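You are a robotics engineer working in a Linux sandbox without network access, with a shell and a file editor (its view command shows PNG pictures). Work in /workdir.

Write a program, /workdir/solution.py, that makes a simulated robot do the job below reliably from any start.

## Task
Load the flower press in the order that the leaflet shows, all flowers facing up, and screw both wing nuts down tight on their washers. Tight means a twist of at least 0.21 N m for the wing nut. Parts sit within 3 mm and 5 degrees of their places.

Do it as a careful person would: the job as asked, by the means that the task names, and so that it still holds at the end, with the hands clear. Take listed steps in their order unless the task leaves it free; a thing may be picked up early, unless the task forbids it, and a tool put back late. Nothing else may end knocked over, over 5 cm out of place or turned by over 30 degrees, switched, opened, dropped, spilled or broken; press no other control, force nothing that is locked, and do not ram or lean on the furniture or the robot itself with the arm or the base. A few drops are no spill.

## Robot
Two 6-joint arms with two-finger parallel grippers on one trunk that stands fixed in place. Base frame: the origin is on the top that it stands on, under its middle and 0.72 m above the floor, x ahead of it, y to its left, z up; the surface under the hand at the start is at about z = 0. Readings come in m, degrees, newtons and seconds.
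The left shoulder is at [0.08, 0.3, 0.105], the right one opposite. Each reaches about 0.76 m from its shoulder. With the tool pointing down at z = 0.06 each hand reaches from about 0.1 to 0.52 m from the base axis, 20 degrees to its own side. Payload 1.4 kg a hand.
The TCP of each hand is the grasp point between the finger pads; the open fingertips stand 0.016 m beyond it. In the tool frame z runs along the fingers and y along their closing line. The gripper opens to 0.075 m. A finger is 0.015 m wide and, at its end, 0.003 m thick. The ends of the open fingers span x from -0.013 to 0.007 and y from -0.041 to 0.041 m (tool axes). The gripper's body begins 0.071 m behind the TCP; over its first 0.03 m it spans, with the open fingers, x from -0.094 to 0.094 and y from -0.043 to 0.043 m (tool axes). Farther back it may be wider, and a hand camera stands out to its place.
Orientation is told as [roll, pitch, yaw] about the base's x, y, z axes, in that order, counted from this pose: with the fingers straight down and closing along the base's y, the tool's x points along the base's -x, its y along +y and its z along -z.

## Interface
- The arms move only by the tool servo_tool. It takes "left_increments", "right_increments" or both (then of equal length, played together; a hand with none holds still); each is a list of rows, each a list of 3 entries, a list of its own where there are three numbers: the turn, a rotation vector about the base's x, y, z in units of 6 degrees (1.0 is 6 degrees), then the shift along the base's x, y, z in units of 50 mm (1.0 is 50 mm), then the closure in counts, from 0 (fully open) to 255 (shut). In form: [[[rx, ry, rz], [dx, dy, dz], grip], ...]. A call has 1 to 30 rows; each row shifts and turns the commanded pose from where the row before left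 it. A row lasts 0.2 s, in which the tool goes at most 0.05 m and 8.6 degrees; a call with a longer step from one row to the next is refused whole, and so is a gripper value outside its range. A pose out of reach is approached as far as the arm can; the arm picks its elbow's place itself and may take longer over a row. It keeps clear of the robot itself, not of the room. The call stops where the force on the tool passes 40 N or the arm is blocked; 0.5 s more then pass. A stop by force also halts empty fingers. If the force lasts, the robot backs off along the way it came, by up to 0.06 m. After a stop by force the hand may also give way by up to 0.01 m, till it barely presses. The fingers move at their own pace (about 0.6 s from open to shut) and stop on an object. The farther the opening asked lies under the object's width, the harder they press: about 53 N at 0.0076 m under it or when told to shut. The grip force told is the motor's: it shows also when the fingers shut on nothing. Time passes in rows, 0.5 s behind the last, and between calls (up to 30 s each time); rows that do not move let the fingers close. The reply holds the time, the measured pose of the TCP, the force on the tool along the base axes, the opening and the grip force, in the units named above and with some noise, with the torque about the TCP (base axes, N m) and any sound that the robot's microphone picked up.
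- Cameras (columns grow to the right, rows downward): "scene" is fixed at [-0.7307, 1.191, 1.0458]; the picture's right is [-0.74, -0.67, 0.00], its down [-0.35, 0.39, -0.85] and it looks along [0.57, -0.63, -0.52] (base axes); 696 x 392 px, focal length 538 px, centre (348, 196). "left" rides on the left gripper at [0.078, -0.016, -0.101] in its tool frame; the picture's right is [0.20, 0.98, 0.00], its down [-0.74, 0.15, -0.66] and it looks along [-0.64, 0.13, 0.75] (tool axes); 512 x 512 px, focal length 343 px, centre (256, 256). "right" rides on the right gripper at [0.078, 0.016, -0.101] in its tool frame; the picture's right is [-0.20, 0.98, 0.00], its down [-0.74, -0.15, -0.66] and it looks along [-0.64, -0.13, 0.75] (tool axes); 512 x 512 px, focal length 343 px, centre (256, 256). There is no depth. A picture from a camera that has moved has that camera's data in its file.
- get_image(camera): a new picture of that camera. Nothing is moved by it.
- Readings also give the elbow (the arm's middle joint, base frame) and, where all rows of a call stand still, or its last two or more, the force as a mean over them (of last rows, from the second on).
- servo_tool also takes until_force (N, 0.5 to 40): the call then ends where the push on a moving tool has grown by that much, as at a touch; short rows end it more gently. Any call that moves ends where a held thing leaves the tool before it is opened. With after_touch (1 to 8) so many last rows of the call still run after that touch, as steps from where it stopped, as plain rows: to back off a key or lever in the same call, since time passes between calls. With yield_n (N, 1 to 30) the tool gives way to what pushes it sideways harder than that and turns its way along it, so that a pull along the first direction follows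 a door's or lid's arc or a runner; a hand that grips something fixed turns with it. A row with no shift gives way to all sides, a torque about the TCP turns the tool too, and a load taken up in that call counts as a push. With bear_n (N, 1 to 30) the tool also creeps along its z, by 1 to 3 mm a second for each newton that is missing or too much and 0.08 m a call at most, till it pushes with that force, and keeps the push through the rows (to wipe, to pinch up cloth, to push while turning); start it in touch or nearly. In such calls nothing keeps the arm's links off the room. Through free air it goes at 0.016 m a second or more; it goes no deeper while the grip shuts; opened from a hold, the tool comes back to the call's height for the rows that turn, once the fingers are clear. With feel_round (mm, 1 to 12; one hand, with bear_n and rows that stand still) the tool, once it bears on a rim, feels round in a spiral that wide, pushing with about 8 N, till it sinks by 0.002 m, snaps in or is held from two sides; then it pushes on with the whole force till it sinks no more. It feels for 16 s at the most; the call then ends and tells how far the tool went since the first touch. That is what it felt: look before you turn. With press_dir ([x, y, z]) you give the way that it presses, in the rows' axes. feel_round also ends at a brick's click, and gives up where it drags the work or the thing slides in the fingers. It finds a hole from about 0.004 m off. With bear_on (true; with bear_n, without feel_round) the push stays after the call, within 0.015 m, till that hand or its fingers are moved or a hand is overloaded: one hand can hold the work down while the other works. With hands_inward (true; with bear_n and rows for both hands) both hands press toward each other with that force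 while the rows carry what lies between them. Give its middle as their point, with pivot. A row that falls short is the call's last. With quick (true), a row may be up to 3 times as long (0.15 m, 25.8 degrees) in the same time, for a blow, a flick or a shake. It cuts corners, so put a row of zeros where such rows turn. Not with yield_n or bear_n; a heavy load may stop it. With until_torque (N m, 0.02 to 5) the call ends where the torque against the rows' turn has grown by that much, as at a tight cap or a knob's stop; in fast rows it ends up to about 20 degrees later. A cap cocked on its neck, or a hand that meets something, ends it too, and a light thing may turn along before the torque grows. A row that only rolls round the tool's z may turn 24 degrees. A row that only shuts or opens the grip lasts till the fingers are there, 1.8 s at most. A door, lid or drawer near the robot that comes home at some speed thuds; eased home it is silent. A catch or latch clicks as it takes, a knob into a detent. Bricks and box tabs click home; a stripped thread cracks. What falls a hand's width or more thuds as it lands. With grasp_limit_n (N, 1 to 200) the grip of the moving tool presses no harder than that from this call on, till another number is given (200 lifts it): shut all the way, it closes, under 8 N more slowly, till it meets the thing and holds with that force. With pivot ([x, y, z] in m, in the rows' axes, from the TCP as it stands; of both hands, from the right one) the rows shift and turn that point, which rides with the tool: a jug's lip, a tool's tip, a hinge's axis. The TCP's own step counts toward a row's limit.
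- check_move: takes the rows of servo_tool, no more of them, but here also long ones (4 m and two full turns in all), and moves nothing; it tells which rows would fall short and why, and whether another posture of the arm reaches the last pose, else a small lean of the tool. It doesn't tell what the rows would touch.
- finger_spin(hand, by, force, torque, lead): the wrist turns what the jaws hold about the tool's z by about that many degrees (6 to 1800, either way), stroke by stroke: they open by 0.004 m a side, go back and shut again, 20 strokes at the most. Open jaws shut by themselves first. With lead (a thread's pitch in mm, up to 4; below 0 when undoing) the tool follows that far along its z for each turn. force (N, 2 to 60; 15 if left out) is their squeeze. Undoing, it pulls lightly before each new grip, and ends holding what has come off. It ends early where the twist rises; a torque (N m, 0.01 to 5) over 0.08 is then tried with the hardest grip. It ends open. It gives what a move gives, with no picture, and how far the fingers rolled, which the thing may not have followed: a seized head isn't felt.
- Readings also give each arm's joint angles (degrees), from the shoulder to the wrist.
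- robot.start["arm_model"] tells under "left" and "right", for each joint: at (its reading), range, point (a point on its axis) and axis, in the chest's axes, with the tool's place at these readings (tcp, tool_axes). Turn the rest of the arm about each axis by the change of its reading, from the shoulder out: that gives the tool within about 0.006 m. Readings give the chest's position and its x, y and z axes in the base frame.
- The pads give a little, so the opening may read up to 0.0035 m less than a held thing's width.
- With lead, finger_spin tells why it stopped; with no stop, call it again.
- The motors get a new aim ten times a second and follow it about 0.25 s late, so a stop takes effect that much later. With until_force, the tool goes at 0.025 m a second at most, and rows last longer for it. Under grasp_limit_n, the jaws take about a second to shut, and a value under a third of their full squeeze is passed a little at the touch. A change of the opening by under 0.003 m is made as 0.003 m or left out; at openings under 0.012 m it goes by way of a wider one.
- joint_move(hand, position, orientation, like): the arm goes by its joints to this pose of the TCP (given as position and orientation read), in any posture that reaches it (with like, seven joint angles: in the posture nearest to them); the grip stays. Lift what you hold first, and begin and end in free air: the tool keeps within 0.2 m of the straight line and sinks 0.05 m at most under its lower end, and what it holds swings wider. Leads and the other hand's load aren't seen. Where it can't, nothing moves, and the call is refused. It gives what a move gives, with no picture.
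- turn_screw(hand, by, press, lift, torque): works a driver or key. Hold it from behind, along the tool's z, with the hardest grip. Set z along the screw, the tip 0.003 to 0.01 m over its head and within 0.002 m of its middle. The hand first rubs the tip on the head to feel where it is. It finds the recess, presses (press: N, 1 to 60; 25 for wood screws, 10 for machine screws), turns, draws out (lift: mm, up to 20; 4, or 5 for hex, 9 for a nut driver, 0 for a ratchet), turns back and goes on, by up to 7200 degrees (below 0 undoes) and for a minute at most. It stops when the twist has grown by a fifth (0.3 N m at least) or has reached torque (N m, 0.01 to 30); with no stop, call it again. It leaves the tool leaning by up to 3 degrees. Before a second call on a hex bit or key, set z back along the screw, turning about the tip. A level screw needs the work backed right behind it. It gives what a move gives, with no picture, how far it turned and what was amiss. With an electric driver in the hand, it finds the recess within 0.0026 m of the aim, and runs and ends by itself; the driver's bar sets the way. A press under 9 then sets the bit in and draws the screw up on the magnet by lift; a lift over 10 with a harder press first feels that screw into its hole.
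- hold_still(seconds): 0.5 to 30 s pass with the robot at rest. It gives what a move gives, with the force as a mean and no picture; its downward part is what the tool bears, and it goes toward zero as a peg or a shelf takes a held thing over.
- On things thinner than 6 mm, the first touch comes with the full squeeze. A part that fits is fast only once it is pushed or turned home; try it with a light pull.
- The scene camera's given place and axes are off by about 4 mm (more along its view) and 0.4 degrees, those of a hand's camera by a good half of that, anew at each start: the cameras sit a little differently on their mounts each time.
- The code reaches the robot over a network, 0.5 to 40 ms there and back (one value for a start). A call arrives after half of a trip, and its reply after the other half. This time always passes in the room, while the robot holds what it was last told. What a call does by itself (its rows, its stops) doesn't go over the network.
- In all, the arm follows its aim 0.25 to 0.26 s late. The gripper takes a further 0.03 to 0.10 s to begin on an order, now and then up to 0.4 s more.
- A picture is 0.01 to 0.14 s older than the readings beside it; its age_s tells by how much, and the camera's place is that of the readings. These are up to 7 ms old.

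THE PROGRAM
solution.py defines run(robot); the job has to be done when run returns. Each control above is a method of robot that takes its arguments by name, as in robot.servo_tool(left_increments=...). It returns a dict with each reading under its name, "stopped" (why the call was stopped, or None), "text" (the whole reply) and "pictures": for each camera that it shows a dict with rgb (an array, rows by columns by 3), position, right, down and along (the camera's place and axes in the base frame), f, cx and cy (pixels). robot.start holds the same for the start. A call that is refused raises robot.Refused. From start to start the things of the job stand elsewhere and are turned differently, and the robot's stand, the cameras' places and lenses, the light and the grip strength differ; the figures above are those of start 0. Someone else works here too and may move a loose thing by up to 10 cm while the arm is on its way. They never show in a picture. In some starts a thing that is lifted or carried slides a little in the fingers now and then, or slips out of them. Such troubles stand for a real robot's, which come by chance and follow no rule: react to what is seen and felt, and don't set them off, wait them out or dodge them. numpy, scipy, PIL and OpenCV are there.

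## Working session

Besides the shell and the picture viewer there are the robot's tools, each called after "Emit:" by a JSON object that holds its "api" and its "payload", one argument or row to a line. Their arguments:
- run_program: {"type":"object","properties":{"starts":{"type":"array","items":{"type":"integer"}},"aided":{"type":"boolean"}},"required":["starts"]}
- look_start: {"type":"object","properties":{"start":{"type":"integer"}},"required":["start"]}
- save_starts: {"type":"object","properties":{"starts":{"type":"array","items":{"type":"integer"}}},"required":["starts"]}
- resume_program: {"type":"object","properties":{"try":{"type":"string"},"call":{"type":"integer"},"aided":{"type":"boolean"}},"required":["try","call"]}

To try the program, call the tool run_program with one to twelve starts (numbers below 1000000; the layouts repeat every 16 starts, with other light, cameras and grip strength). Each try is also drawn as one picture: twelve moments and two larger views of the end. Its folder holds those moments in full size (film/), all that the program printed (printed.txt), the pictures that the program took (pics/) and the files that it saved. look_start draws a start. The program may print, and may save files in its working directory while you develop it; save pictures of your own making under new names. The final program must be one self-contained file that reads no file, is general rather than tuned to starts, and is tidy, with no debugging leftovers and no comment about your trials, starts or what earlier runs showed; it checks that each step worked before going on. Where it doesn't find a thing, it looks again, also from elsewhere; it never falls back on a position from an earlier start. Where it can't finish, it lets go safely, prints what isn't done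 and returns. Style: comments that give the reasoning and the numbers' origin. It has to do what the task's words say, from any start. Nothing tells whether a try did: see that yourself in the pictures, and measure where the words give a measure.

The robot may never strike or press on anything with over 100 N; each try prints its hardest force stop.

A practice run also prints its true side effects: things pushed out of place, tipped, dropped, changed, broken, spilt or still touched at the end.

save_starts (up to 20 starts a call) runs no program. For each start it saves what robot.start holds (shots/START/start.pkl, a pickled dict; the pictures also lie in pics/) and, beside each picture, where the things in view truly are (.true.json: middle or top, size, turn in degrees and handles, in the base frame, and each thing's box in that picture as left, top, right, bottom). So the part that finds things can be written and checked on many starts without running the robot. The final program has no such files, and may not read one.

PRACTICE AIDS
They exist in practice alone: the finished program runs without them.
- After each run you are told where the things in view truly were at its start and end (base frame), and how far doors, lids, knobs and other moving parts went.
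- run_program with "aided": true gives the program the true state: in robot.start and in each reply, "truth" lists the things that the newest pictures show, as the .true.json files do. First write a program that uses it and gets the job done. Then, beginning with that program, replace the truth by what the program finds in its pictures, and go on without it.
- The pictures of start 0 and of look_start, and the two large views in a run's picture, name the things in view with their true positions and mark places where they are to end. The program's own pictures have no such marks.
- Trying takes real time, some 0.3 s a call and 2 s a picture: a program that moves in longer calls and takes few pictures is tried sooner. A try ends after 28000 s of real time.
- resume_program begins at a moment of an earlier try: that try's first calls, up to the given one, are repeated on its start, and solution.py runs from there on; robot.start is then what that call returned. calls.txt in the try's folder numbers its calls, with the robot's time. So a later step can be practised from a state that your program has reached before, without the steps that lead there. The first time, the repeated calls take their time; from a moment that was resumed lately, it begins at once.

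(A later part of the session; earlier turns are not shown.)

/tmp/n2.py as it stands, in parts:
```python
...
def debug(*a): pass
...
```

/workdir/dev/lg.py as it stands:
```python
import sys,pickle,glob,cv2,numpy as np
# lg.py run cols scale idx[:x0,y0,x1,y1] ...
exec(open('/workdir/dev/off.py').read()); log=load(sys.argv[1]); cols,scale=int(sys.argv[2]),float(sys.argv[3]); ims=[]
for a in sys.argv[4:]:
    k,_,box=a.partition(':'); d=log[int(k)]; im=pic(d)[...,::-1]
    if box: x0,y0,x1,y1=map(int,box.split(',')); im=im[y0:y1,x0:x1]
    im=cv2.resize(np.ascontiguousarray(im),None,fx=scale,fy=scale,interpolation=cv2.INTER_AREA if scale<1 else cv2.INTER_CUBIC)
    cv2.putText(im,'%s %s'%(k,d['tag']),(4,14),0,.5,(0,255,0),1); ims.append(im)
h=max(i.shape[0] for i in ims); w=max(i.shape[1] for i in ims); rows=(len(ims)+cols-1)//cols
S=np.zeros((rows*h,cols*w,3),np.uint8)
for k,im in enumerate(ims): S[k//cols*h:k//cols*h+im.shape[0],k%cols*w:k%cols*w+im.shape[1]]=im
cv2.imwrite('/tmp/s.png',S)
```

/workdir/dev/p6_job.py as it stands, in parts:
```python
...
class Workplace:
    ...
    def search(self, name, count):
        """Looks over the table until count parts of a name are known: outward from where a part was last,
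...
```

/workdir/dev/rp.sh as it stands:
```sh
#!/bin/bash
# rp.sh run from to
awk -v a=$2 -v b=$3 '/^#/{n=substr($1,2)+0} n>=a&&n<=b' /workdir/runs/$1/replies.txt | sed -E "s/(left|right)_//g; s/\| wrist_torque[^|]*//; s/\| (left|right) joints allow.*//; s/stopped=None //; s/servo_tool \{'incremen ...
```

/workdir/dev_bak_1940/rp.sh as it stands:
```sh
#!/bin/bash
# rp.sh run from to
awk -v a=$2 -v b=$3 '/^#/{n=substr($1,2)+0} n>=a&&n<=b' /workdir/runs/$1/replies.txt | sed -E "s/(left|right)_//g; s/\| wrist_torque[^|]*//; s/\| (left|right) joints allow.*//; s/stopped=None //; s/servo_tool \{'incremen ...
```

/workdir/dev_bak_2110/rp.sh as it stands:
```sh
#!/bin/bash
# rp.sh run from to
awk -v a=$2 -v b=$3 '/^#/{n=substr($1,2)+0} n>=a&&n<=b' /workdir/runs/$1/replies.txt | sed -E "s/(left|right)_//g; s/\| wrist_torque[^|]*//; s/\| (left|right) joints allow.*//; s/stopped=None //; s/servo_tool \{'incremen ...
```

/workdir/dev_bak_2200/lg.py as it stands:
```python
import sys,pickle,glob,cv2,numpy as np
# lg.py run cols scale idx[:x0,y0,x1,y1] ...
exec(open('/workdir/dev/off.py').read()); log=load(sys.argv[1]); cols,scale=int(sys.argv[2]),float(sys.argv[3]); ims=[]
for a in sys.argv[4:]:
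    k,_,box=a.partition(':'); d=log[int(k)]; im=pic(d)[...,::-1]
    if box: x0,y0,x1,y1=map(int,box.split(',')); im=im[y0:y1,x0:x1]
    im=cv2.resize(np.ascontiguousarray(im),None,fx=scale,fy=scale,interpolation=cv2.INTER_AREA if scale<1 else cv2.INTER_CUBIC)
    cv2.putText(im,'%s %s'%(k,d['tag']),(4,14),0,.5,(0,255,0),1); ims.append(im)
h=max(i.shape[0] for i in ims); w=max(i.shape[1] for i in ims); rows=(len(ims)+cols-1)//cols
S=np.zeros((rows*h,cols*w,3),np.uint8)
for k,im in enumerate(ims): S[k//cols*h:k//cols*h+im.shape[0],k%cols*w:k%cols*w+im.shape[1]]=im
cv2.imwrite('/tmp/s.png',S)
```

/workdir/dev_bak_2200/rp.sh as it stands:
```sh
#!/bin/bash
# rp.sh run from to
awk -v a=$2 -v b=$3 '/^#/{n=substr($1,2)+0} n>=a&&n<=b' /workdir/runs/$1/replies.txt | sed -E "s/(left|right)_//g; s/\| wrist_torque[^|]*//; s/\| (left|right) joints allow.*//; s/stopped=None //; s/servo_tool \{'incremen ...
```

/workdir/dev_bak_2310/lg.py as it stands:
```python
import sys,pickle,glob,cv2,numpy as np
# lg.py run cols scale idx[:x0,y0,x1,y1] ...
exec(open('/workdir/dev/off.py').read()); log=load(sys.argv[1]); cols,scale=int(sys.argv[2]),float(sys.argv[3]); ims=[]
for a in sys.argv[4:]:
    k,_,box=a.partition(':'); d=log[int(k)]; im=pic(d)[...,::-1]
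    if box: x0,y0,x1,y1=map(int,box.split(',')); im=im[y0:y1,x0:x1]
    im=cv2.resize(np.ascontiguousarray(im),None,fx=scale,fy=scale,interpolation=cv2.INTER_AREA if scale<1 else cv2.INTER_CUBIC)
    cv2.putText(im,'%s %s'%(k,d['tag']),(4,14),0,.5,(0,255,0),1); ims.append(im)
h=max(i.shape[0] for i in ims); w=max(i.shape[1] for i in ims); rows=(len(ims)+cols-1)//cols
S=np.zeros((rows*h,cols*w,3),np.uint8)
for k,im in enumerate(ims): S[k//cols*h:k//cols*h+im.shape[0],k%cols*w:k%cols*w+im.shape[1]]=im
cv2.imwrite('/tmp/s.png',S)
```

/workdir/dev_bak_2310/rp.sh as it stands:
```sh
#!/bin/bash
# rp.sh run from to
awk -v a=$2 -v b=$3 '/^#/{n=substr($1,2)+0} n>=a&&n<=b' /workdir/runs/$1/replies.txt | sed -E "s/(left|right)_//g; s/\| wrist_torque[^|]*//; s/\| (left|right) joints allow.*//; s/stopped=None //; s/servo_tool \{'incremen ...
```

```bash
cd /workdir/runs; for s in 164 168; do echo == $s; grep -B4 -A3 "RECOVER the lid" 041_start$s/debug.txt | cut -c1-150; done; cd ../dev; for n in $(grep "RECOVER the lid" ../runs/041_start164/debug.txt | sed -E 's/.*#([0-9]+)\].*/\1/'); do ./rp.sh 041_start164 $((n-3)) $n 250 | cut -c1-250 | sed 's/| j:.*//'; echo; done
```

```text
== 164
[65 #270] hover lid [  -1.87   -1.07    0.      0.33 -390.21   24.05] 0.63 [-1.84 -0.92  0.01  0.33 -0.02 -1.04] [ 0.12 -0.12  0.36 -1.73  1.42 -1.2 ]
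[66 #273] down lid [  -1.45   -0.83    0.14    0.41 -390.2    24.19] 0.59 [0.42 0.24 0.14 0.07 0.01 0.14] [ 0.2  -0.03 -0.02  0.61 -0.17 -0.64] [ 3.6 
[66 #274] closed 0.0555 24.9 [-2.5 -1.3 -0.3]
[67 #275] gripped [0.   0.35 0.17 0.04 0.43 0.25] 0.61 [  -0.11 -165.42   -0.15  -15.55   -0.27   10.23]
[67 #278] RECOVER the lid has slipped out of the right hand
[68 #282] placed lid [ 0.   -0.   -0.22 -0.53  0.69 -0.03] 0.33 pad [0.54 0.71]
[70 #289] note lid [  -0.01   -0.07    3.29   -2.7  -259.85   25.03] 0.68 382 0 False
[70 #290] grip right lid True 15 0 3 [ -21.35 -260.92   31.03] 39 0.002
--
[71 #294] hover lid [  -1.34   -0.86    3.73   -2.09 -259.98   23.81] 0.65 [-1.31 -0.83  0.44  0.61 -0.13 -1.22] [ 0.24  0.27  0.48 -0.96 -0.84 -0.86]
[72 #296] down lid [  -1.47   -0.65    3.73   -2.06 -259.99   23.95] 0.62 [-0.13  0.2   0.    0.03 -0.    0.14] [ 0.13  0.35 -0.2   0.02 -0.3  -0.53] 
[72 #297] closed 0.0555 24.4 [-4.7 -2.   4.8]
[73 #298] gripped [ 0.68  0.65 -0.17 -0.53  0.08  0.91] 0.71 [  -0.14 -165.51    1.05  -16.28   -0.04    8.11]
[73 #300] RECOVER the lid has slipped out of the right hand
[74 #304] placed lid [ 0.   -0.03 -0.17 -0.54  0.78  0.02] 0.33 pad [0.53 0.71]
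[76 #311] note lid [   6.61   -3.9     2.57    5.38 -261.04   13.48] 0.53 261 0 False
[76 #312] grip right lid True 15 0 3 [ -13.21 -262.49   27.19] 37 0.002
--
[77 #316] hover lid [  10.47   -1.58    2.59    2.66 -259.25   20.34] 0.65 [ 3.8   2.39  0.29 -2.72  1.79  6.86] [-0.19 -0.17  0.21 -0.17 -0.07 -0.19]
[78 #319] down lid [  12.75   -0.56    2.33    1.4  -259.3    22.43] 0.74 [ 2.26  1.09 -0.13 -1.27 -0.05  2.09] [ 0.29  0.12 -0.26 -0.58  0.49  0.3 ] 
[78 #321] closed 0.0556 24.4 [-1.6 -1.7  5.4]
[79 #322] gripped [ 0.06  0.32 -0.74 -0.08 -0.66  0.73] 0.65 [   1.23 -166.73    0.51  -16.23   -0.5    12.4 ]
[79 #326] RECOVER the lid has slipped out of the right hand
[80 #330] placed lid [ 0.01 -0.   -0.14 -0.54  0.82 -0.  ] 0.35 pad [0.57 0.38]
[81 #334] note lid [   0.06   -0.08    2.47   -0.88 -153.34   24.96] 0.67 623 0 False
[81 #336] grip left lid True 15 0 2 [ -19.54 -154.15   30.96] 29 0.002
== 168
[83 #327] hover lid [  -1.38   -1.06    0.01    0.57 -390.27   23.75] 0.57 [-1.29 -0.99 -0.01  0.13 -0.44 -0.99] [ 0.05  0.24  0.41 -1.92  0.78 -1.5 ]
[84 #329] down lid [  -0.98   -1.09    0.03    0.67 -390.25   23.91] 0.55 [ 0.4  -0.03  0.02  0.1   0.03  0.16] [ 0.33  0.3  -0.4   0.13 -0.11  0.15] 
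[84 #330] closed 0.0556 21.6 [-0.5 -1.   1.1]
[85 #331] gripped [-0.02 -0.04  0.11  0.15 -0.37  0.23] 0.58 [  -0.82 -166.33    0.2   -17.04   -0.26    9.54]
[85 #333] RECOVER the lid has slipped out of the right hand
[86 #336] placed lid [ 0.   -0.01  0.42 -0.69  1.17 -0.03] 0.17 pad [0.53 0.56]
[87 #343] look 88 r look_at UNFIXED
[88 #343] note lid [  -0.02   -0.06   -1.05    8.61 -392.66   25.03] 0.54 283 0 False
#275 get_image {'camera': 'right'} 
#276 ([2.03, 0.3, -0.21, -0.74, -0.2, 65.77], 5, 255)} t: 329.6 | p: [0.2599, -0.3403, 0.0912] | o: [-0.1, -13.5, -1.3] | force: [1.0, 1.0, -4.3] | w: 0.0555 | ff: 24.7 
#277 ([-1.91, -0.34, -1.34, 2.78, 236.28, 0.16], 7, 255)} stopped='stopped in row 6 (right hand): the held thing left the tool; the commanded pose is now the measured one' t: 332.3 | p: [0.2591, -0.1269, 0.0913] | o: [-1.0, -13.5, -1.4] | force: [-0.
#278 ([0.0, 0.0, 0.0, 0.0, 0.0, 0.0], 4, 255)} t: 333.6 | p: [0.2591, -0.1269, 0.0913] | o: [-1.0, -13.5, -1.4] | force: [0.0, 0.5, 0.2] | mean force: [0.1, -0.22, -0.3] | w: 0.0 | ff: 16.9 

#297 ([0.0, 0.0, 0.0, 0.0, 0.0, 0.0], 1, 255), 'grasp_limit_n': 25} t: 364.0 | p: [0.2552, -0.2129, 0.0261] | o: [-2.3, -13.2, 2.2] | force: [-4.7, -2.0, 4.8] | mean force: [-1.74, -2.34, 3.47] | w: 0.0555 | ff: 24.4 
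#298 get_image {'camera': 'right'} 
#299 ([1.97, 1.01, 0.98, -1.75, -0.62, 68.16], 5, 255)} stopped='stopped in row 5 (right hand): the held thing left the tool; the commanded pose is now the measured one' t: 366.7 | p: [0.2574, -0.2139, 0.0876] | o: [-0.7, -13.1, 1.8] | force: [0.1, 0
#300 ([0.0, 0.0, 0.0, 0.0, 0.0, 0.0], 4, 255)} t: 368.0 | p: [0.2574, -0.2139, 0.0875] | o: [-0.7, -13.1, 1.9] | force: [0.7, 0.8, 0.5] | mean force: [-0.15, 0.32, 0.1] | w: 0.0 | ff: 15.5 

#323 ([0.08, 0.37, -0.11, -1.72, 0.03, 22.53], 3, 255)} t: 397.8 | p: [0.2595, -0.2133, 0.0462] | o: [9.8, -12.7, -1.1] | force: [0.2, 0.9, -4.4] | w: 0.0556 | ff: 24.3 
#324 ([-10.53, -0.44, -0.76, 1.39, -1.24, 46.18], 4, 255)} t: 399.2 | p: [0.263, -0.2117, 0.0926] | o: [-0.4, -13.4, 1.4] | force: [-3.0, -3.7, -3.5] | w: 0.0556 | ff: 24.8 
#325 ([-0.44, 0.69, -2.03, -1.13, 112.33, 0.01], 4, 255)} stopped='stopped in row 4 (right hand): the held thing left the tool; the commanded pose is now the measured one' t: 401.3 | p: [0.2586, -0.1011, 0.0939] | o: [-1.2, -12.3, -0.7] | force: [0.4
#326 ([0.0, 0.0, 0.0, 0.0, 0.0, 0.0], 4, 255)} t: 402.6 | p: [0.2586, -0.1011, 0.0939] | o: [-1.1, -12.3, -0.8] | force: [0.0, 0.8, 0.5] | mean force: [0.07, -0.07, -0.13] | w: 0.0 | ff: 13.1 
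```

```bash
cd /workdir/runs; for s in 172 175 171 162; do echo == $s; grep -B7 -A2 "RECOVER" 041_start$s/debug.txt | grep -v " note pad\| note p\| note y" | cut -c1-170; done; for s in 171 162; do grep -B1 "passed its limit" 041_start$s/replies.txt | cut -c1-120 | head -1;  done
```

```text
== 172
[14 #50] note wing nut [ 91.19 -94.09 -51.39 -50.49  16.25  14.07] 0.59 154 0 False
[15 #53] note wing nut [  50.75  129.56   76.5  -159.61  -32.68   10.88] 0.5 170 0 False
[15 #53] note wing nut [ 90.49 -93.02 -53.29 -50.25  15.96  13.83] 0.59 149 1 False
[17 #59] study 2 [(120, 0.61), (116, 0.61), (121, 0.6)] [-50.02  14.61  15.34] -93
[17 #59] studied 116 2 -0.4149925253581158
[17 #60] grip left wing nut False 0 0 -93 [-54.55  13.87  23.73] 32 0.002
[17 #62] grip right wing nut False 35 0 87 [-54.78   9.2   22.56] 24 0.002
[17 #62] RECOVER the wing nut lies where neither hand gets at it
[17 #62] checkpoint read 62
[17 #63] grip left pad True 15 0 0 [-19.51 145.07  28.13] 39 0.002
== 175
[18 #65] look 19 l look_at UNFIXED
[19 #65] note wing nut [  36.23  137.93   83.23 -187.44  -65.06    8.77] 0.58 107 0 False
[19 #65] note wing nut [  48.57 -127.57  -82.96  -66.1    40.25   15.94] 0.49 48 1 False
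[21 #72] study 2 [(122, 0.62), (122, 0.62), (116, 0.61)] [-64.49  43.75  16.26] -133
[21 #72] studied 122 2 0.10843958172831666
[21 #73] grip left wing nut True 0 0 -43 [-71.41  50.03  22.3 ] 38 0.002
[21 #76] grip right wing nut True 0 0 -43 [-71.41  50.03  22.3 ] 12 0.002
[21 #76] RECOVER the wing nut lies where neither hand gets at it
[21 #76] checkpoint read 76
[21 #77] grip left pad True 15 0 0 [-19.42 145.14  28.06] 38 0.002
--
[140 #679] study 2 [(96, 0.58), (96, 0.58), (107, 0.55)] [-86.03 107.07  11.94] -40
[140 #679] studied 96 10 0.9902320416414513
[140 #680] grip left wing nut True -15 0 -130 [-95.69  95.34  22.71] 34 0.002
[140 #681] upright at 20 -85 [-0.81 36.79]
[141 #684] hover wing nut [ 90.1  -41.67 -20.8  -86.52 107.16  12.86] 0.52 [ 1.32 -1.55  0.3  -0.49  0.09 -0.07] [-0.32 -0.17 -0.04 -1.78  2.16 -0.57] [1.1 1.  2.8]
[142 #687] down wing nut [ 91.5  -42.68 -19.4  -86.57 107.09  12.74] 0.57 [ 0.8  -1.85  0.43 -0.05 -0.07 -0.12] [ 0.07  0.03 -0.41 -0.19 -0.28 -0.04] [ 0.1 -2.6  2. ]
[142 #689] closed 0.0 45.0 [-1.7  1.1  3.2]
[142 #690] RECOVER the wing nut was missed by the left hand
[143 #693] on bolt 51.9 110 [0.19] expected False 0.0 [-0.02  0.  ]
[144 #696] note wing nut [  0.16  -1.44 160.8  -77.46 113.21   5.93] 0.6 182 0 False
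== 171
[143 #661]   twist -18 0.37 15.8 0.0168 [ 0.04 -0.74 -0.25]
[143 #662] DONE screwing a wing nut on 868.0
[143 #662] checkpoint nut 662
[143 #662] start left 81
[144 #666] on bolt 51.4 89 [0.12] expected False 0.0 [ 0.01 -0.05]
[146 #673] study 2 [] [  42.68 -293.96   21.96] -1
[147 #676] study 3 [] [  42.68 -293.96   21.96] -1
[147 #676] RECOVER the wing nut does not show where it was believed to be
[148 #679] on bolt 52.1 74 [0.11] expected False 0.0 [-0.03 -0.  ]
[152 #695] look 153 r look_at [ 1.09  0.47 -0.09  1.4  -4.71  0.1 ]
== 162
[140 #645] study 2 [(94, 0.54), (102, 0.55), (102, 0.54)] [-88.87 133.07  13.15] -28
[140 #645] studied 102 11 0.10798509147535822
[140 #646] grip left wing nut True -20 0 -118 [-95.95 119.01  22.6 ] 31 0.002
[140 #647] upright at 20 -86 [-1.39 36.84]
[141 #650] hover wing nut [ 96.56 -32.71 -10.52 -89.21 133.24  13.2 ] 0.5 [-0.19 -0.52  0.07 -0.34  0.17 -0.06] [ 0.08 -0.14 -0.35 -0.3   0.55 -1.88] [1.3 0.5 3.6]
[142 #653] down wing nut [ 96.76 -32.94 -10.16 -89.28 133.23  13.11] 0.45 [ 0.11 -0.4   0.09 -0.07 -0.01 -0.09] [ 0.05 -0.39 -0.05 -0.36  0.73 -0.9 ] [-0.4  0.6 -0.7]
[142 #655] closed 0.0 46.0 [-0.1 -0.6  1.6]
[142 #656] RECOVER the wing nut was missed by the left hand
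[143 #660] on bolt 51.6 74 [0.17] expected False 0.0 [-0.01  0.05]
[144 #663] note wing nut [109.28  58.34  31.56 -77.72 167.88  14.42] 0.53 120 0 False
#277 servo_tool {'left_increments': ([0.0, -0.0, -0.0, 0.0, 0.0, 0.0], 1, 31)}
#683 servo_tool {'left_increments': ([0.0, 0.0, 0.0, 0.0, 0.0, 0.0], 1, 255), 'grasp_limit_n': 12}
```

```bash
cd /workdir/dev; grep "note wing" ../runs/041_start171/debug.txt | head -5 | cut -c1-120; ./rp.sh 041_start171 273 279 330 | sed 's/| j:.*//'; grep -E "#2(6[5-9]|7[0-9]|8[0-3])\]" ../runs/041_start171/debug.txt | cut -c1-160; ./rp.sh 041_start162 682 685 330 | sed 's/| j:.*//'; grep -E "#6(7[0-9]|8[0-5])\]" ../runs/041_start162/debug.txt | cut -c1-160
```

```text
[19 #65] note wing nut [ 103.07   67.34   41.11 -202.19   44.24    9.41] 0.54 135 0 False
[24 #84] note wing nut [ 102.19   66.85   37.61 -202.45   43.7     8.36] 0.44 137 1 False
[26 #92] note wing nut [ 102.79   66.24   38.9  -201.74   44.3     8.83] 0.59 143 1 False
[27 #98] note wing nut [  98.85   -2.08    0.37   42.68 -293.96   21.96] 0.44 26 0 False
[27 #98] note wing nut [  52.57   98.12   88.79    3.26 -313.02   13.13] 0.45 22 0 False
#273 ([-0.26, -0.3, 0.04, 1.58, -1.44, -8.68], 5, 255)} t: 325.2 | p: [0.275, 0.0698, 0.0634] | o: [-2.3, -15.1, -88.8] | force: [-0.1, 0.2, 3.6] | w: 0.0538 | ff: 7.1 
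#274 get_image {'camera': 'left'} 
#275 ([0.02, -0.02, 0.02, -1.25, 0.92, -7.98], 2, 255)} t: 326.3 | p: [0.2742, 0.0709, 0.056] | o: [-2.4, -15.0, -88.7] | force: [0.5, -0.5, 2.0] | w: 0.0538 | ff: 6.7 
#276 ([0.01, -0.03, -0.02, -0.37, -0.33, -8.75], 2, 255)} t: 327.2 | p: [0.2729, 0.071, 0.0467] | o: [-2.5, -14.9, -88.8] | force: [-0.4, 1.6, 6.1] | w: 0.0538 | ff: 6.7 
#277 ([0.0, -0.0, -0.0, 0.0, 0.0, 0.0], 1, 31)} stopped='stopped in row 1 (left hand): the force on the tool passed its limit at 40 N (the readings are from after the stop); the commanded pose is now the measured one' t: 328.8 | p: [0.2756, 0.0702, 0.048] | o: [-1.8, -15.1, -89.1] | force: [-1.3, 0.6, 0.8] | mean force: [-2.45, 
#278 ([-0.39, 1.0, 0.38, -1.15, 1.28, 48.76], 4, 31)} t: 330.1 | p: [0.2761, 0.0703, 0.0945] | o: [-2.8, -15.3, -88.6] | force: [0.1, -1.2, -3.6] | w: 0.0658 | ff: 0.1 
#279 ([5.35, -0.93, -0.49, 0.28, 35.19, 4.41], 2, 31)} t: 331.1 | p: [0.2713, 0.1017, 0.0988] | o: [-2.7, -10.5, -88.3] | force: [3.3, -4.8, 0.8] | w: 0.0658 | ff: 0.1 
[65 #266] track [ -0.22  -0.26 -89.66   1.81  -0.84  63.26] slip [-0.22 -0.02  0.08 -0.42  0.01  4.53] 0.54 0.1
[65 #266] entered [ 0.87 -0.3   1.08 -0.26] [-0.14  0.68]
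[66 #268] track [ -0.18   0.45 -89.68   0.19   0.69  66.51] slip [-0.16 -0.01 -0.   -0.03  0.    0.1 ] 0.59 0.59
[67 #274] track [ -0.3    0.82 -89.75   0.94   0.14  59.98] slip [-0.32  0.01  0.01 -0.03  0.02  0.12] 0.58 0.58
[67 #274] entered [0.07 0.67 0.03 0.72] [-2.58 -3.58]
[68 #280] placed pad [-0.    0.03 -0.05 -0.72 -0.62 -0.13] 0.47 pad [0.47 0.27]
[68 #280] press [  0.    -0.   -89.88   0.32  -0.24   0.  ] 0.42 [array([-0.25,  0.35]), array([-0.78,  0.34])]
[68 #280] DONE laying the pad 331.1
[68 #281] grip left purple True 15 0 0 [ -19.94 -145.01   28.23] 27 0
#682 ([-0.03, -0.16, 0.49, -1.02, -0.67, -2.87], 2, 143)} t: 899.6 | p: [0.1975, 0.2069, 0.0288] | o: [-2.4, -1.0, 20.1] | force: [3.9, -0.8, 0.7] | w: 0.0326 | ff: 0.0 
#683 ([0.0, 0.0, 0.0, 0.0, 0.0, 0.0], 1, 255), 'grasp_limit_n': 12} stopped='stopped in row 1 (left hand): the force on the tool passed its limit at 40 N (the readings are from after the stop); the commanded pose is now the measured one' t: 901.6 | p: [0.1965, 0.2073, 0.0303] | o: [-2.5, -1.0, 20.6] | force: [2.6, -2.1, 1.4] | m
#684 ([0.0, 0.0, 0.0, 0.0, 0.0, 0.0], 2, 255), 'grasp_limit_n': 200} t: 902.6 | p: [0.1948, 0.2077, 0.0302] | o: [-2.0, -0.4, 20.4] | force: [-4.7, 2.0, -0.2] | mean force: [-1.94, 0.86, 0.42] | w: 0.0092 | ff: 59.9 
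#685 ([-0.51, 0.62, -0.58, -2.66, 1.4, 70.55], 5, 255)} t: 904.1 | p: [0.1976, 0.2079, 0.0972] | o: [-2.7, -1.1, 20.3] | force: [-0.8, -2.1, -2.7] | w: 0.0073 | ff: 50.3 
[147 #672] study 3 [(118, 0.49), (118, 0.49), (118, 0.49), (118, 0.49)] [-78.43 166.96  15.07] 55
[147 #672] studied 118 0 0.18624634434486093
[147 #673] grip left wing nut False 0 0 24 [-73.98 164.84  27.3 ] 35 0.002
[147 #674] move to [114.08 -35.95 -20.74 -85.    35.    16.25]
[148 #677] hover wing nut [107.6   56.52  34.13 -78.55 166.81  15.25] 0.5 [-0.2   0.01  0.3  -0.12 -0.15 -0.  ] [ 0.17  0.42 -0.01 -0.81  1.72  0.33] [-0.2  1.5
[149 #681] down wing nut [107.66  56.6   34.25 -78.62 166.78  15.24] 0.44 [ 0.1  -0.    0.09 -0.07 -0.03 -0.01] [ 0.   -0.09  0.03  1.57  0.61 -0.4 ] [-3.7  2.9
[149 #684] closed 0.0092 59.9 [-4.7  2.  -0.2]
```

```bash
cd /workdir; cat > solution.py <<'E'
def run(robot):
    s=robot.start
    hand=min(('left','right'),key=lambda h:s[h+'_position'][2])
    def go(dz,n=1,**o):
        r=robot.servo_tool(**{hand+'_increments':[[[0,0,0],[0,0,dz/50/n],255]]*n},**o)
        print(dz,o,r[hand+'_position'],r[hand+'_gripper_width'],r[hand+'_finger_force'],r[hand+'_force'],(r['stopped'] or '')[:90])
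    robot.get_image(camera=hand)
    go(0,grasp_limit_n=10)
    robot.get_image(camera=hand)
    go(0,2,grasp_limit_n=200)
    robot.get_image(camera=hand)
    go(24,3)
E
cd dev; python3 lg.py 041_start175 2 3 142:176,180,336,290 141:176,140,336,250; cp /tmp/s.png /tmp/a.png;  python3 lg.py 041_start162 2 3 142:176,180,336,290 141:176,140,336,250; python3 -c "
import cv2,numpy as np
cv2.imwrite('/tmp/s.png',np.vstack([cv2.imread('/tmp/a.png'),cv2.imread('/tmp/s.png')]))"; ./rp.sh 041_start175 686 689 200;  ./rp.sh 041_start162 652 655 200
```

```text
#686 ([-0.15, 0.27, -1.03, 0.99, -1.35, 0.36], 2, 103)} t: 896.6 | p: [0.1663, 0.1366, 0.0231] | o: [-0.4, 11.1, -132.3] | force: [0.1, -2.6, 2.0] | w: 0.0449 | ff: 0.0 | j: [75.5, -1.7, 0.0, 133.2, 5
#687 get_image {'camera': 'left'} 
#688 ([-0.07, -0.12, 1.61, -0.67, 1.8, -2.96], 2, 103)} t: 897.6 | p: [0.1669, 0.1368, 0.0213] | o: [-0.2, 11.0, -131.5] | force: [-0.9, -0.1, 2.3] | w: 0.0449 | ff: 0.1 | j: [75.2, -1.5, 0.0, 133.5, 
#689 ([0.0, 0.0, 0.0, 0.0, 0.0, 0.0], 1, 255), 'grasp_limit_n': 200} t: 898.5 | p: [0.1683, 0.1373, 0.0214] | o: [-0.1, 11.4, -131.4] | force: [-1.7, 1.1, 3.2] | mean force: [-1.12, 0.15, 3.85] | w: 0
#652 ([-0.29, 0.04, -0.25, 0.29, -0.83, 1.42], 2, 103)} t: 865.0 | p: [0.1685, 0.1516, 0.0225] | o: [-0.6, 17.1, -122.8] | force: [-0.4, 0.6, -0.7] | w: 0.0449 | ff: 0.0 | j: [75.0, 2.6, 0.0, 131.7, 5
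#653 get_image {'camera': 'left'} 
#654 ([0.06, 0.52, -0.62, 1.89, -1.11, -2.4], 2, 103)} t: 866.1 | p: [0.1691, 0.1513, 0.0215] | o: [-0.8, 16.7, -122.8] | force: [-1.0, 1.0, 0.4] | w: 0.0449 | ff: 0.1 | j: [74.6, 2.6, 0.0, 131.7, 57.
#655 ([0.0, 0.0, 0.0, 0.0, 0.0, 0.0], 1, 255), 'grasp_limit_n': 200} t: 867.4 | p: [0.1701, 0.1501, 0.0214] | o: [-0.9, 16.7, -123.1] | force: [-0.1, -0.6, 1.6] | mean force: [-0.84, -0.03, 1.89] | w:
```

View /tmp/s.png

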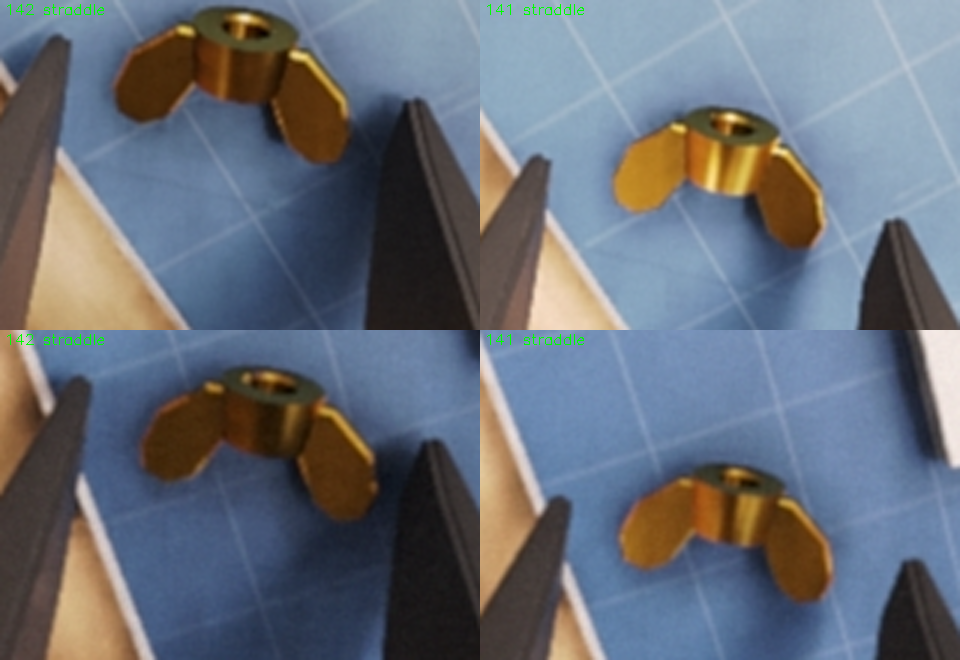

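Emit:
{"api": "resume_program", "payload": {
  "try": "041_start175",
  "call": 688
}}

```text
start 175: the program ran to its end; ended at 901 s after 6 calls; force stops 0; side effects: none; picture: runs/042_start175/film.png
truly, at the start (base frame, m): corrugated card pad middle [0.275, 0.195, 0.017], turned 0.0 degrees; flower blotter middle [0.275, -0.177, 0.016], turned 0.0 degrees; corrugated card pad middle [0.275, 0.277, 0.017], turned 0.0 degrees; flower blotter middle [0.275, -0.259, 0.016], turned 0.0 degrees; corrugated card pad middle [0.275, 0.359, 0.017], turned 0.0 degrees; flower blotter middle [0.275, -0.095, 0.016], turned 0.0 degrees; corrugated card pad middle [0.275, 0.441, 0.017], turned 0.0 degrees; flower press lid middle [0.275, -0.34, 0.02], turned 0.0 degrees; wing nut middle [0.206, 0.098, 0.011], turned -133.0 degrees; flower press base middle [0.275, 0.05, 0.033], turned -90.0 degrees; project board middle [0.275, 0.05, 0.008], turned -90.0 degrees; leaflet middle [0.508, -0.017, 0.273], turned -87.0 degrees; project board middle [0.085, 0.338, -0.156], turned -90.0 degrees; filled resin mould middle [0.7, 0.33, 0.146], turned 90.0 degrees; yellow t-shirt middle [0.14, 0.64, 0.032], its own corners (two of the hem, then the upper outer ends) [[0.144, 0.561, 0.001], [0.141, 0.633, 0.001], [0.244, 0.679, 0.001], [0.065, 0.579, 0.001]], the middle of its top edge [0.165, 0.734, 0.002], 21% lying open; dish of teal paint middle [0.71, 0.44, 0.148], turned 90.0 degrees
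truly, at the end (base frame, m): corrugated card pad middle [0.275, 0.05, 0.02], turned -90.0 degrees; flower blotter middle [0.275, 0.05, 0.023], turned -90.0 degrees; corrugated card pad middle [0.274, 0.05, 0.026], turned -90.0 degrees; flower blotter middle [0.274, 0.05, 0.029], turned -90.0 degrees; corrugated card pad middle [0.274, 0.049, 0.032], turned -90.0 degrees; flower blotter middle [0.275, 0.049, 0.035], turned -90.0 degrees; corrugated card pad middle [0.275, 0.049, 0.038], turned -90.0 degrees; flower press lid middle [0.275, 0.05, 0.045], turned -90.0 degrees; wing nut middle [0.184, 0.174, 0.015], turned 103.0 degrees; flower press base middle [0.275, 0.05, 0.033], turned -90.0 degrees; project board middle [0.275, 0.05, 0.008], turned -90.0 degrees; project board middle [0.085, 0.338, -0.156], turned -90.0 degrees; leaflet middle [0.508, -0.017, 0.273], turned -87.0 degrees; leaflet middle [0.037, -0.403, -0.187], turned -90.0 degrees; low cross board middle [-0.02, 0.063, -0.333], turned -90.0 degrees; project board middle [0.085, 0.338, -0.345], turned -90.0 degrees
0 {'grasp_limit_n': 10} [0.1674, 0.1372, 0.0209] 0.0316 9.9 [-2.1, 4.4, 0.4] 
0 {'grasp_limit_n': 200} [0.1676, 0.1382, 0.0215] 0.0 45.3 [0.2, -1.1, 2.2] stopped in row 2 (left hand): the held thing left the tool; the commanded pose is now the 
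24 {} [0.168, 0.1368, 0.0436] 0.0 45.3 [1.8, 0.1, -4.0]
```

Emit:
{"api": "resume_program", "payload": {
  "try": "041_start162",
  "call": 654
}}

```text
start 162: the program ran to its end; ended at 870 s after 6 calls; force stops 0; side effects: fp nut1 is still touched; picture: runs/043_start162/film.png
truly, at the start (base frame, m): corrugated card pad middle [0.275, 0.195, 0.017], turned 0.0 degrees; flower blotter middle [0.275, -0.177, 0.016], turned 0.0 degrees; corrugated card pad middle [0.275, 0.277, 0.017], turned 0.0 degrees; flower blotter middle [0.275, -0.259, 0.016], turned 0.0 degrees; corrugated card pad middle [0.275, 0.359, 0.017], turned 0.0 degrees; flower blotter middle [0.275, -0.095, 0.016], turned 0.0 degrees; corrugated card pad middle [0.275, 0.441, 0.017], turned 0.0 degrees; flower press lid middle [0.275, -0.34, 0.02], turned 0.0 degrees; wing nut middle [0.08, 0.009, 0.005], turned -26.0 degrees; flower press base middle [0.275, 0.05, 0.033], turned -90.0 degrees; project board middle [0.275, 0.05, 0.008], turned -90.0 degrees; leaflet middle [0.527, 0.051, 0.273], turned -83.0 degrees; yellow t-shirt middle [0.14, 0.64, 0.032], its own corners (two of the hem, then the upper outer ends) [[0.144, 0.561, 0.001], [0.141, 0.633, 0.001], [0.244, 0.679, 0.001], [0.065, 0.579, 0.001]], the middle of its top edge [0.165, 0.734, 0.002], 21% lying open; gift tag rack middle [0.715, -0.26, 0.147], turned 90.0 degrees; round gift tag middle [0.715, -0.26, 0.154], turned 90.0 degrees; round gift tag middle [0.715, -0.332, 0.154], turned 90.0 degrees
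truly, at the end (base frame, m): corrugated card pad middle [0.275, 0.05, 0.02], turned -90.0 degrees; flower blotter middle [0.275, 0.05, 0.023], turned -90.0 degrees; corrugated card pad middle [0.275, 0.05, 0.026], turned -90.0 degrees; flower blotter middle [0.275, 0.05, 0.029], turned -90.0 degrees; corrugated card pad middle [0.275, 0.051, 0.032], turned -90.0 degrees; flower blotter middle [0.274, 0.051, 0.035], turned -90.0 degrees; corrugated card pad middle [0.274, 0.05, 0.038], turned -91.0 degrees; flower press lid middle [0.274, 0.051, 0.045], turned -90.0 degrees; wing nut middle [0.195, 0.176, 0.033], turned 1.0 degrees; flower press base middle [0.275, 0.05, 0.033], turned -90.0 degrees; project board middle [0.275, 0.05, 0.008], turned -90.0 degrees; leaflet middle [0.527, 0.051, 0.273], turned -83.0 degrees
0 {'grasp_limit_n': 10} [0.1696, 0.1523, 0.0225] 0.0271 0.6 [0.1, -2.6, 1.7] 
0 {'grasp_limit_n': 200} [0.1699, 0.151, 0.0217] 0.0077 60.0 [0.0, -2.0, 1.1] stopped in row 1 (left hand): the held thing left the tool; the commanded pose is now the 
24 {} [0.1702, 0.1494, 0.0435] 0.0077 60.1 [0.7, -0.6, -3.2]
```

```bash
cd /workdir/runs; python3 - <<'E'
import glob,re
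for d in sorted(glob.glob('0[234]*')):
    try: L=open(d+'/debug.txt').read().split('\n')
    except: continue
    for i,l in enumerate(L):
        if re.search(r'grip \w+ wing nut True',l):
            st=[x for x in L[max(i-4,0):i] if 'studied' in x]
            if not st: continue
            t,r=map(float,st[-1].split('studied')[1].split()[:2])
            if abs(r)<6: continue
            for j in range(i+1,min(i+14,len(L))):
                if ' grip ' in L[j]: break
                if ' closed ' in L[j]:
                    print(d[:12],t,r,l.split('True')[1][:46],'|',L[j].split('closed')[1][:13],L[j+1].split(']',1)[1][:60])
                    break
E
```

```text
040_start151 101.0 11.0  -20 0 -162 [-99.9   35.48  22.6 ] 35 0.002 |  0.0311 51.9   gripped [-0.04  0.2  -0.06 -0.15 -0.14 -0.97] 0.49 [-85.58 
041_start162 102.0 11.0  -20 0 -118 [-95.95 119.01  22.6 ] 31 0.002 |  0.0 46.0 [-0  RECOVER the wing nut was missed by the left hand
041_start164 99.0 12.0  -15 0 -102 [-87.87  28.87  22.71] 28 0.002 |  0.0307 51.2   gripped [ 0.12  1.09 -0.24  1.18 -0.3  -0.26] 0.55 [-82.91 
041_start165 100.0 10.0  -20 0 -162 [-96.87  32.66  22.6 ] 39 0.002 |  0.0312 56.4   gripped [-0.07 -0.13 -0.01 -0.33 -0.09 -0.8 ] 0.62 [-85.41 
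041_start175 96.0 10.0  -15 0 -130 [-95.69  95.34  22.71] 34 0.002 |  0.0 45.0 [-1  RECOVER the wing nut was missed by the left hand
```

```bash
cd /workdir; cat > solution.py <<'E'
def run(robot):
    s=robot.start
    hand=min(('left','right'),key=lambda h:s[h+'_position'][2])
    def go(dz,n=1,g=255,**o):
        r=robot.servo_tool(**{hand+'_increments':[[[0,0,0],[0,0,dz/50/n],g]]*n},**o)
        print(dz,o,r[hand+'_position'],r[hand+'_gripper_width'],r[hand+'_finger_force'],r[hand+'_force'],(r['stopped'] or '')[:90])
    go(-2,2,103)
    go(0,grasp_limit_n=200)
    go(24,3)
E
```

```text
(no output)
```

Emit:
{"api": "resume_program", "payload": {
  "try": "041_start175",
  "call": 688
}}

```text
start 175: the program ran to its end; ended at 901 s after 3 calls; force stops 0; side effects: fp nut1 is still touched; picture: runs/044_start175/film.png
truly, at the start (base frame, m): corrugated card pad middle [0.275, 0.195, 0.017], turned 0.0 degrees; flower blotter middle [0.275, -0.177, 0.016], turned 0.0 degrees; corrugated card pad middle [0.275, 0.277, 0.017], turned 0.0 degrees; flower blotter middle [0.275, -0.259, 0.016], turned 0.0 degrees; corrugated card pad middle [0.275, 0.359, 0.017], turned 0.0 degrees; flower blotter middle [0.275, -0.095, 0.016], turned 0.0 degrees; corrugated card pad middle [0.275, 0.441, 0.017], turned 0.0 degrees; flower press lid middle [0.275, -0.34, 0.02], turned 0.0 degrees; wing nut middle [0.206, 0.098, 0.011], turned -133.0 degrees; flower press base middle [0.275, 0.05, 0.033], turned -90.0 degrees; project board middle [0.275, 0.05, 0.008], turned -90.0 degrees; leaflet middle [0.508, -0.017, 0.273], turned -87.0 degrees; project board middle [0.085, 0.338, -0.156], turned -90.0 degrees; filled resin mould middle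 [0.7, 0.33, 0.146], turned 90.0 degrees; yellow t-shirt middle [0.14, 0.64, 0.032], its own corners (two of the hem, then the upper outer ends) [[0.144, 0.561, 0.001], [0.141, 0.633, 0.001], [0.244, 0.679, 0.001], [0.065, 0.579, 0.001]], the middle of its top edge [0.165, 0.734, 0.002], 21% lying open; dish of teal paint middle [0.71, 0.44, 0.148], turned 90.0 degrees
truly, at the end (base frame, m): corrugated card pad middle [0.275, 0.05, 0.02], turned -90.0 degrees; flower blotter middle [0.275, 0.05, 0.023], turned -90.0 degrees; corrugated card pad middle [0.274, 0.05, 0.026], turned -90.0 degrees; flower blotter middle [0.274, 0.05, 0.029], turned -90.0 degrees; corrugated card pad middle [0.274, 0.049, 0.032], turned -90.0 degrees; flower blotter middle [0.275, 0.049, 0.035], turned -90.0 degrees; corrugated card pad middle [0.275, 0.049, 0.038], turned -90.0 degrees; flower press lid middle [0.275, 0.05, 0.045], turned -90.0 degrees; wing nut middle [0.186, 0.148, 0.031], turned -40.0 degrees; flower press base middle [0.275, 0.05, 0.033], turned -90.0 degrees; project board middle [0.275, 0.05, 0.008], turned -90.0 degrees; project board middle [0.085, 0.338, -0.156], turned -90.0 degrees; leaflet middle [0.508, -0.017, 0.273], turned -87.0 degrees; leaflet middle [0.037, -0.403, -0.187], turned -90.0 degrees; low cross board middle [-0.02, 0.063, -0.333], turned -90.0 degrees; project board middle [0.085, 0.338, -0.345], turned -90.0 degrees
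-2 {} [0.1667, 0.1372, 0.0203] 0.0445 0.0 [-1.4, -3.3, 10.0] 
0 {'grasp_limit_n': 200} [0.168, 0.138, 0.0202] 0.0309 58.6 [-2.8, 2.4, 6.5] 
24 {} [0.1689, 0.1351, 0.0403] 0.0309 59.5 [-0.2, -0.6, -3.5]
```

Emit:
{"api": "resume_program", "payload": {
  "try": "041_start162",
  "call": 654
}}

```text
start 162: the program ran to its end; ended at 870 s after 3 calls; force stops 0; side effects: fp nut1 is still touched; picture: runs/045_start162/film.png
truly, at the start (base frame, m): corrugated card pad middle [0.275, 0.195, 0.017], turned 0.0 degrees; flower blotter middle [0.275, -0.177, 0.016], turned 0.0 degrees; corrugated card pad middle [0.275, 0.277, 0.017], turned 0.0 degrees; flower blotter middle [0.275, -0.259, 0.016], turned 0.0 degrees; corrugated card pad middle [0.275, 0.359, 0.017], turned 0.0 degrees; flower blotter middle [0.275, -0.095, 0.016], turned 0.0 degrees; corrugated card pad middle [0.275, 0.441, 0.017], turned 0.0 degrees; flower press lid middle [0.275, -0.34, 0.02], turned 0.0 degrees; wing nut middle [0.08, 0.009, 0.005], turned -26.0 degrees; flower press base middle [0.275, 0.05, 0.033], turned -90.0 degrees; project board middle [0.275, 0.05, 0.008], turned -90.0 degrees; leaflet middle [0.527, 0.051, 0.273], turned -83.0 degrees; yellow t-shirt middle [0.14, 0.64, 0.032], its own corners (two of the hem, then the upper outer ends) [[0.144, 0.561, 0.001], [0.141, 0.633, 0.001], [0.244, 0.679, 0.001], [0.065, 0.579, 0.001]], the middle of its top edge [0.165, 0.734, 0.002], 21% lying open; gift tag rack middle [0.715, -0.26, 0.147], turned 90.0 degrees; round gift tag middle [0.715, -0.26, 0.154], turned 90.0 degrees; round gift tag middle [0.715, -0.332, 0.154], turned 90.0 degrees
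truly, at the end (base frame, m): corrugated card pad middle [0.275, 0.05, 0.02], turned -90.0 degrees; flower blotter middle [0.275, 0.05, 0.023], turned -90.0 degrees; corrugated card pad middle [0.275, 0.05, 0.026], turned -90.0 degrees; flower blotter middle [0.275, 0.05, 0.029], turned -90.0 degrees; corrugated card pad middle [0.275, 0.051, 0.032], turned -90.0 degrees; flower blotter middle [0.274, 0.051, 0.035], turned -90.0 degrees; corrugated card pad middle [0.274, 0.05, 0.038], turned -91.0 degrees; flower press lid middle [0.274, 0.051, 0.045], turned -90.0 degrees; wing nut middle [0.183, 0.173, 0.03], turned -25.0 degrees; flower press base middle [0.275, 0.05, 0.033], turned -90.0 degrees; project board middle [0.275, 0.05, 0.008], turned -90.0 degrees; leaflet middle [0.527, 0.051, 0.273], turned -83.0 degrees
-2 {} [0.1696, 0.151, 0.0211] 0.0447 0.1 [-1.6, -1.8, 7.2] 
0 {'grasp_limit_n': 200} [0.1713, 0.1508, 0.0207] 0.0306 60.3 [-1.1, -0.4, 6.0] 
24 {} [0.1704, 0.1478, 0.0405] 0.0306 60.5 [-1.0, -0.3, -3.6]
```

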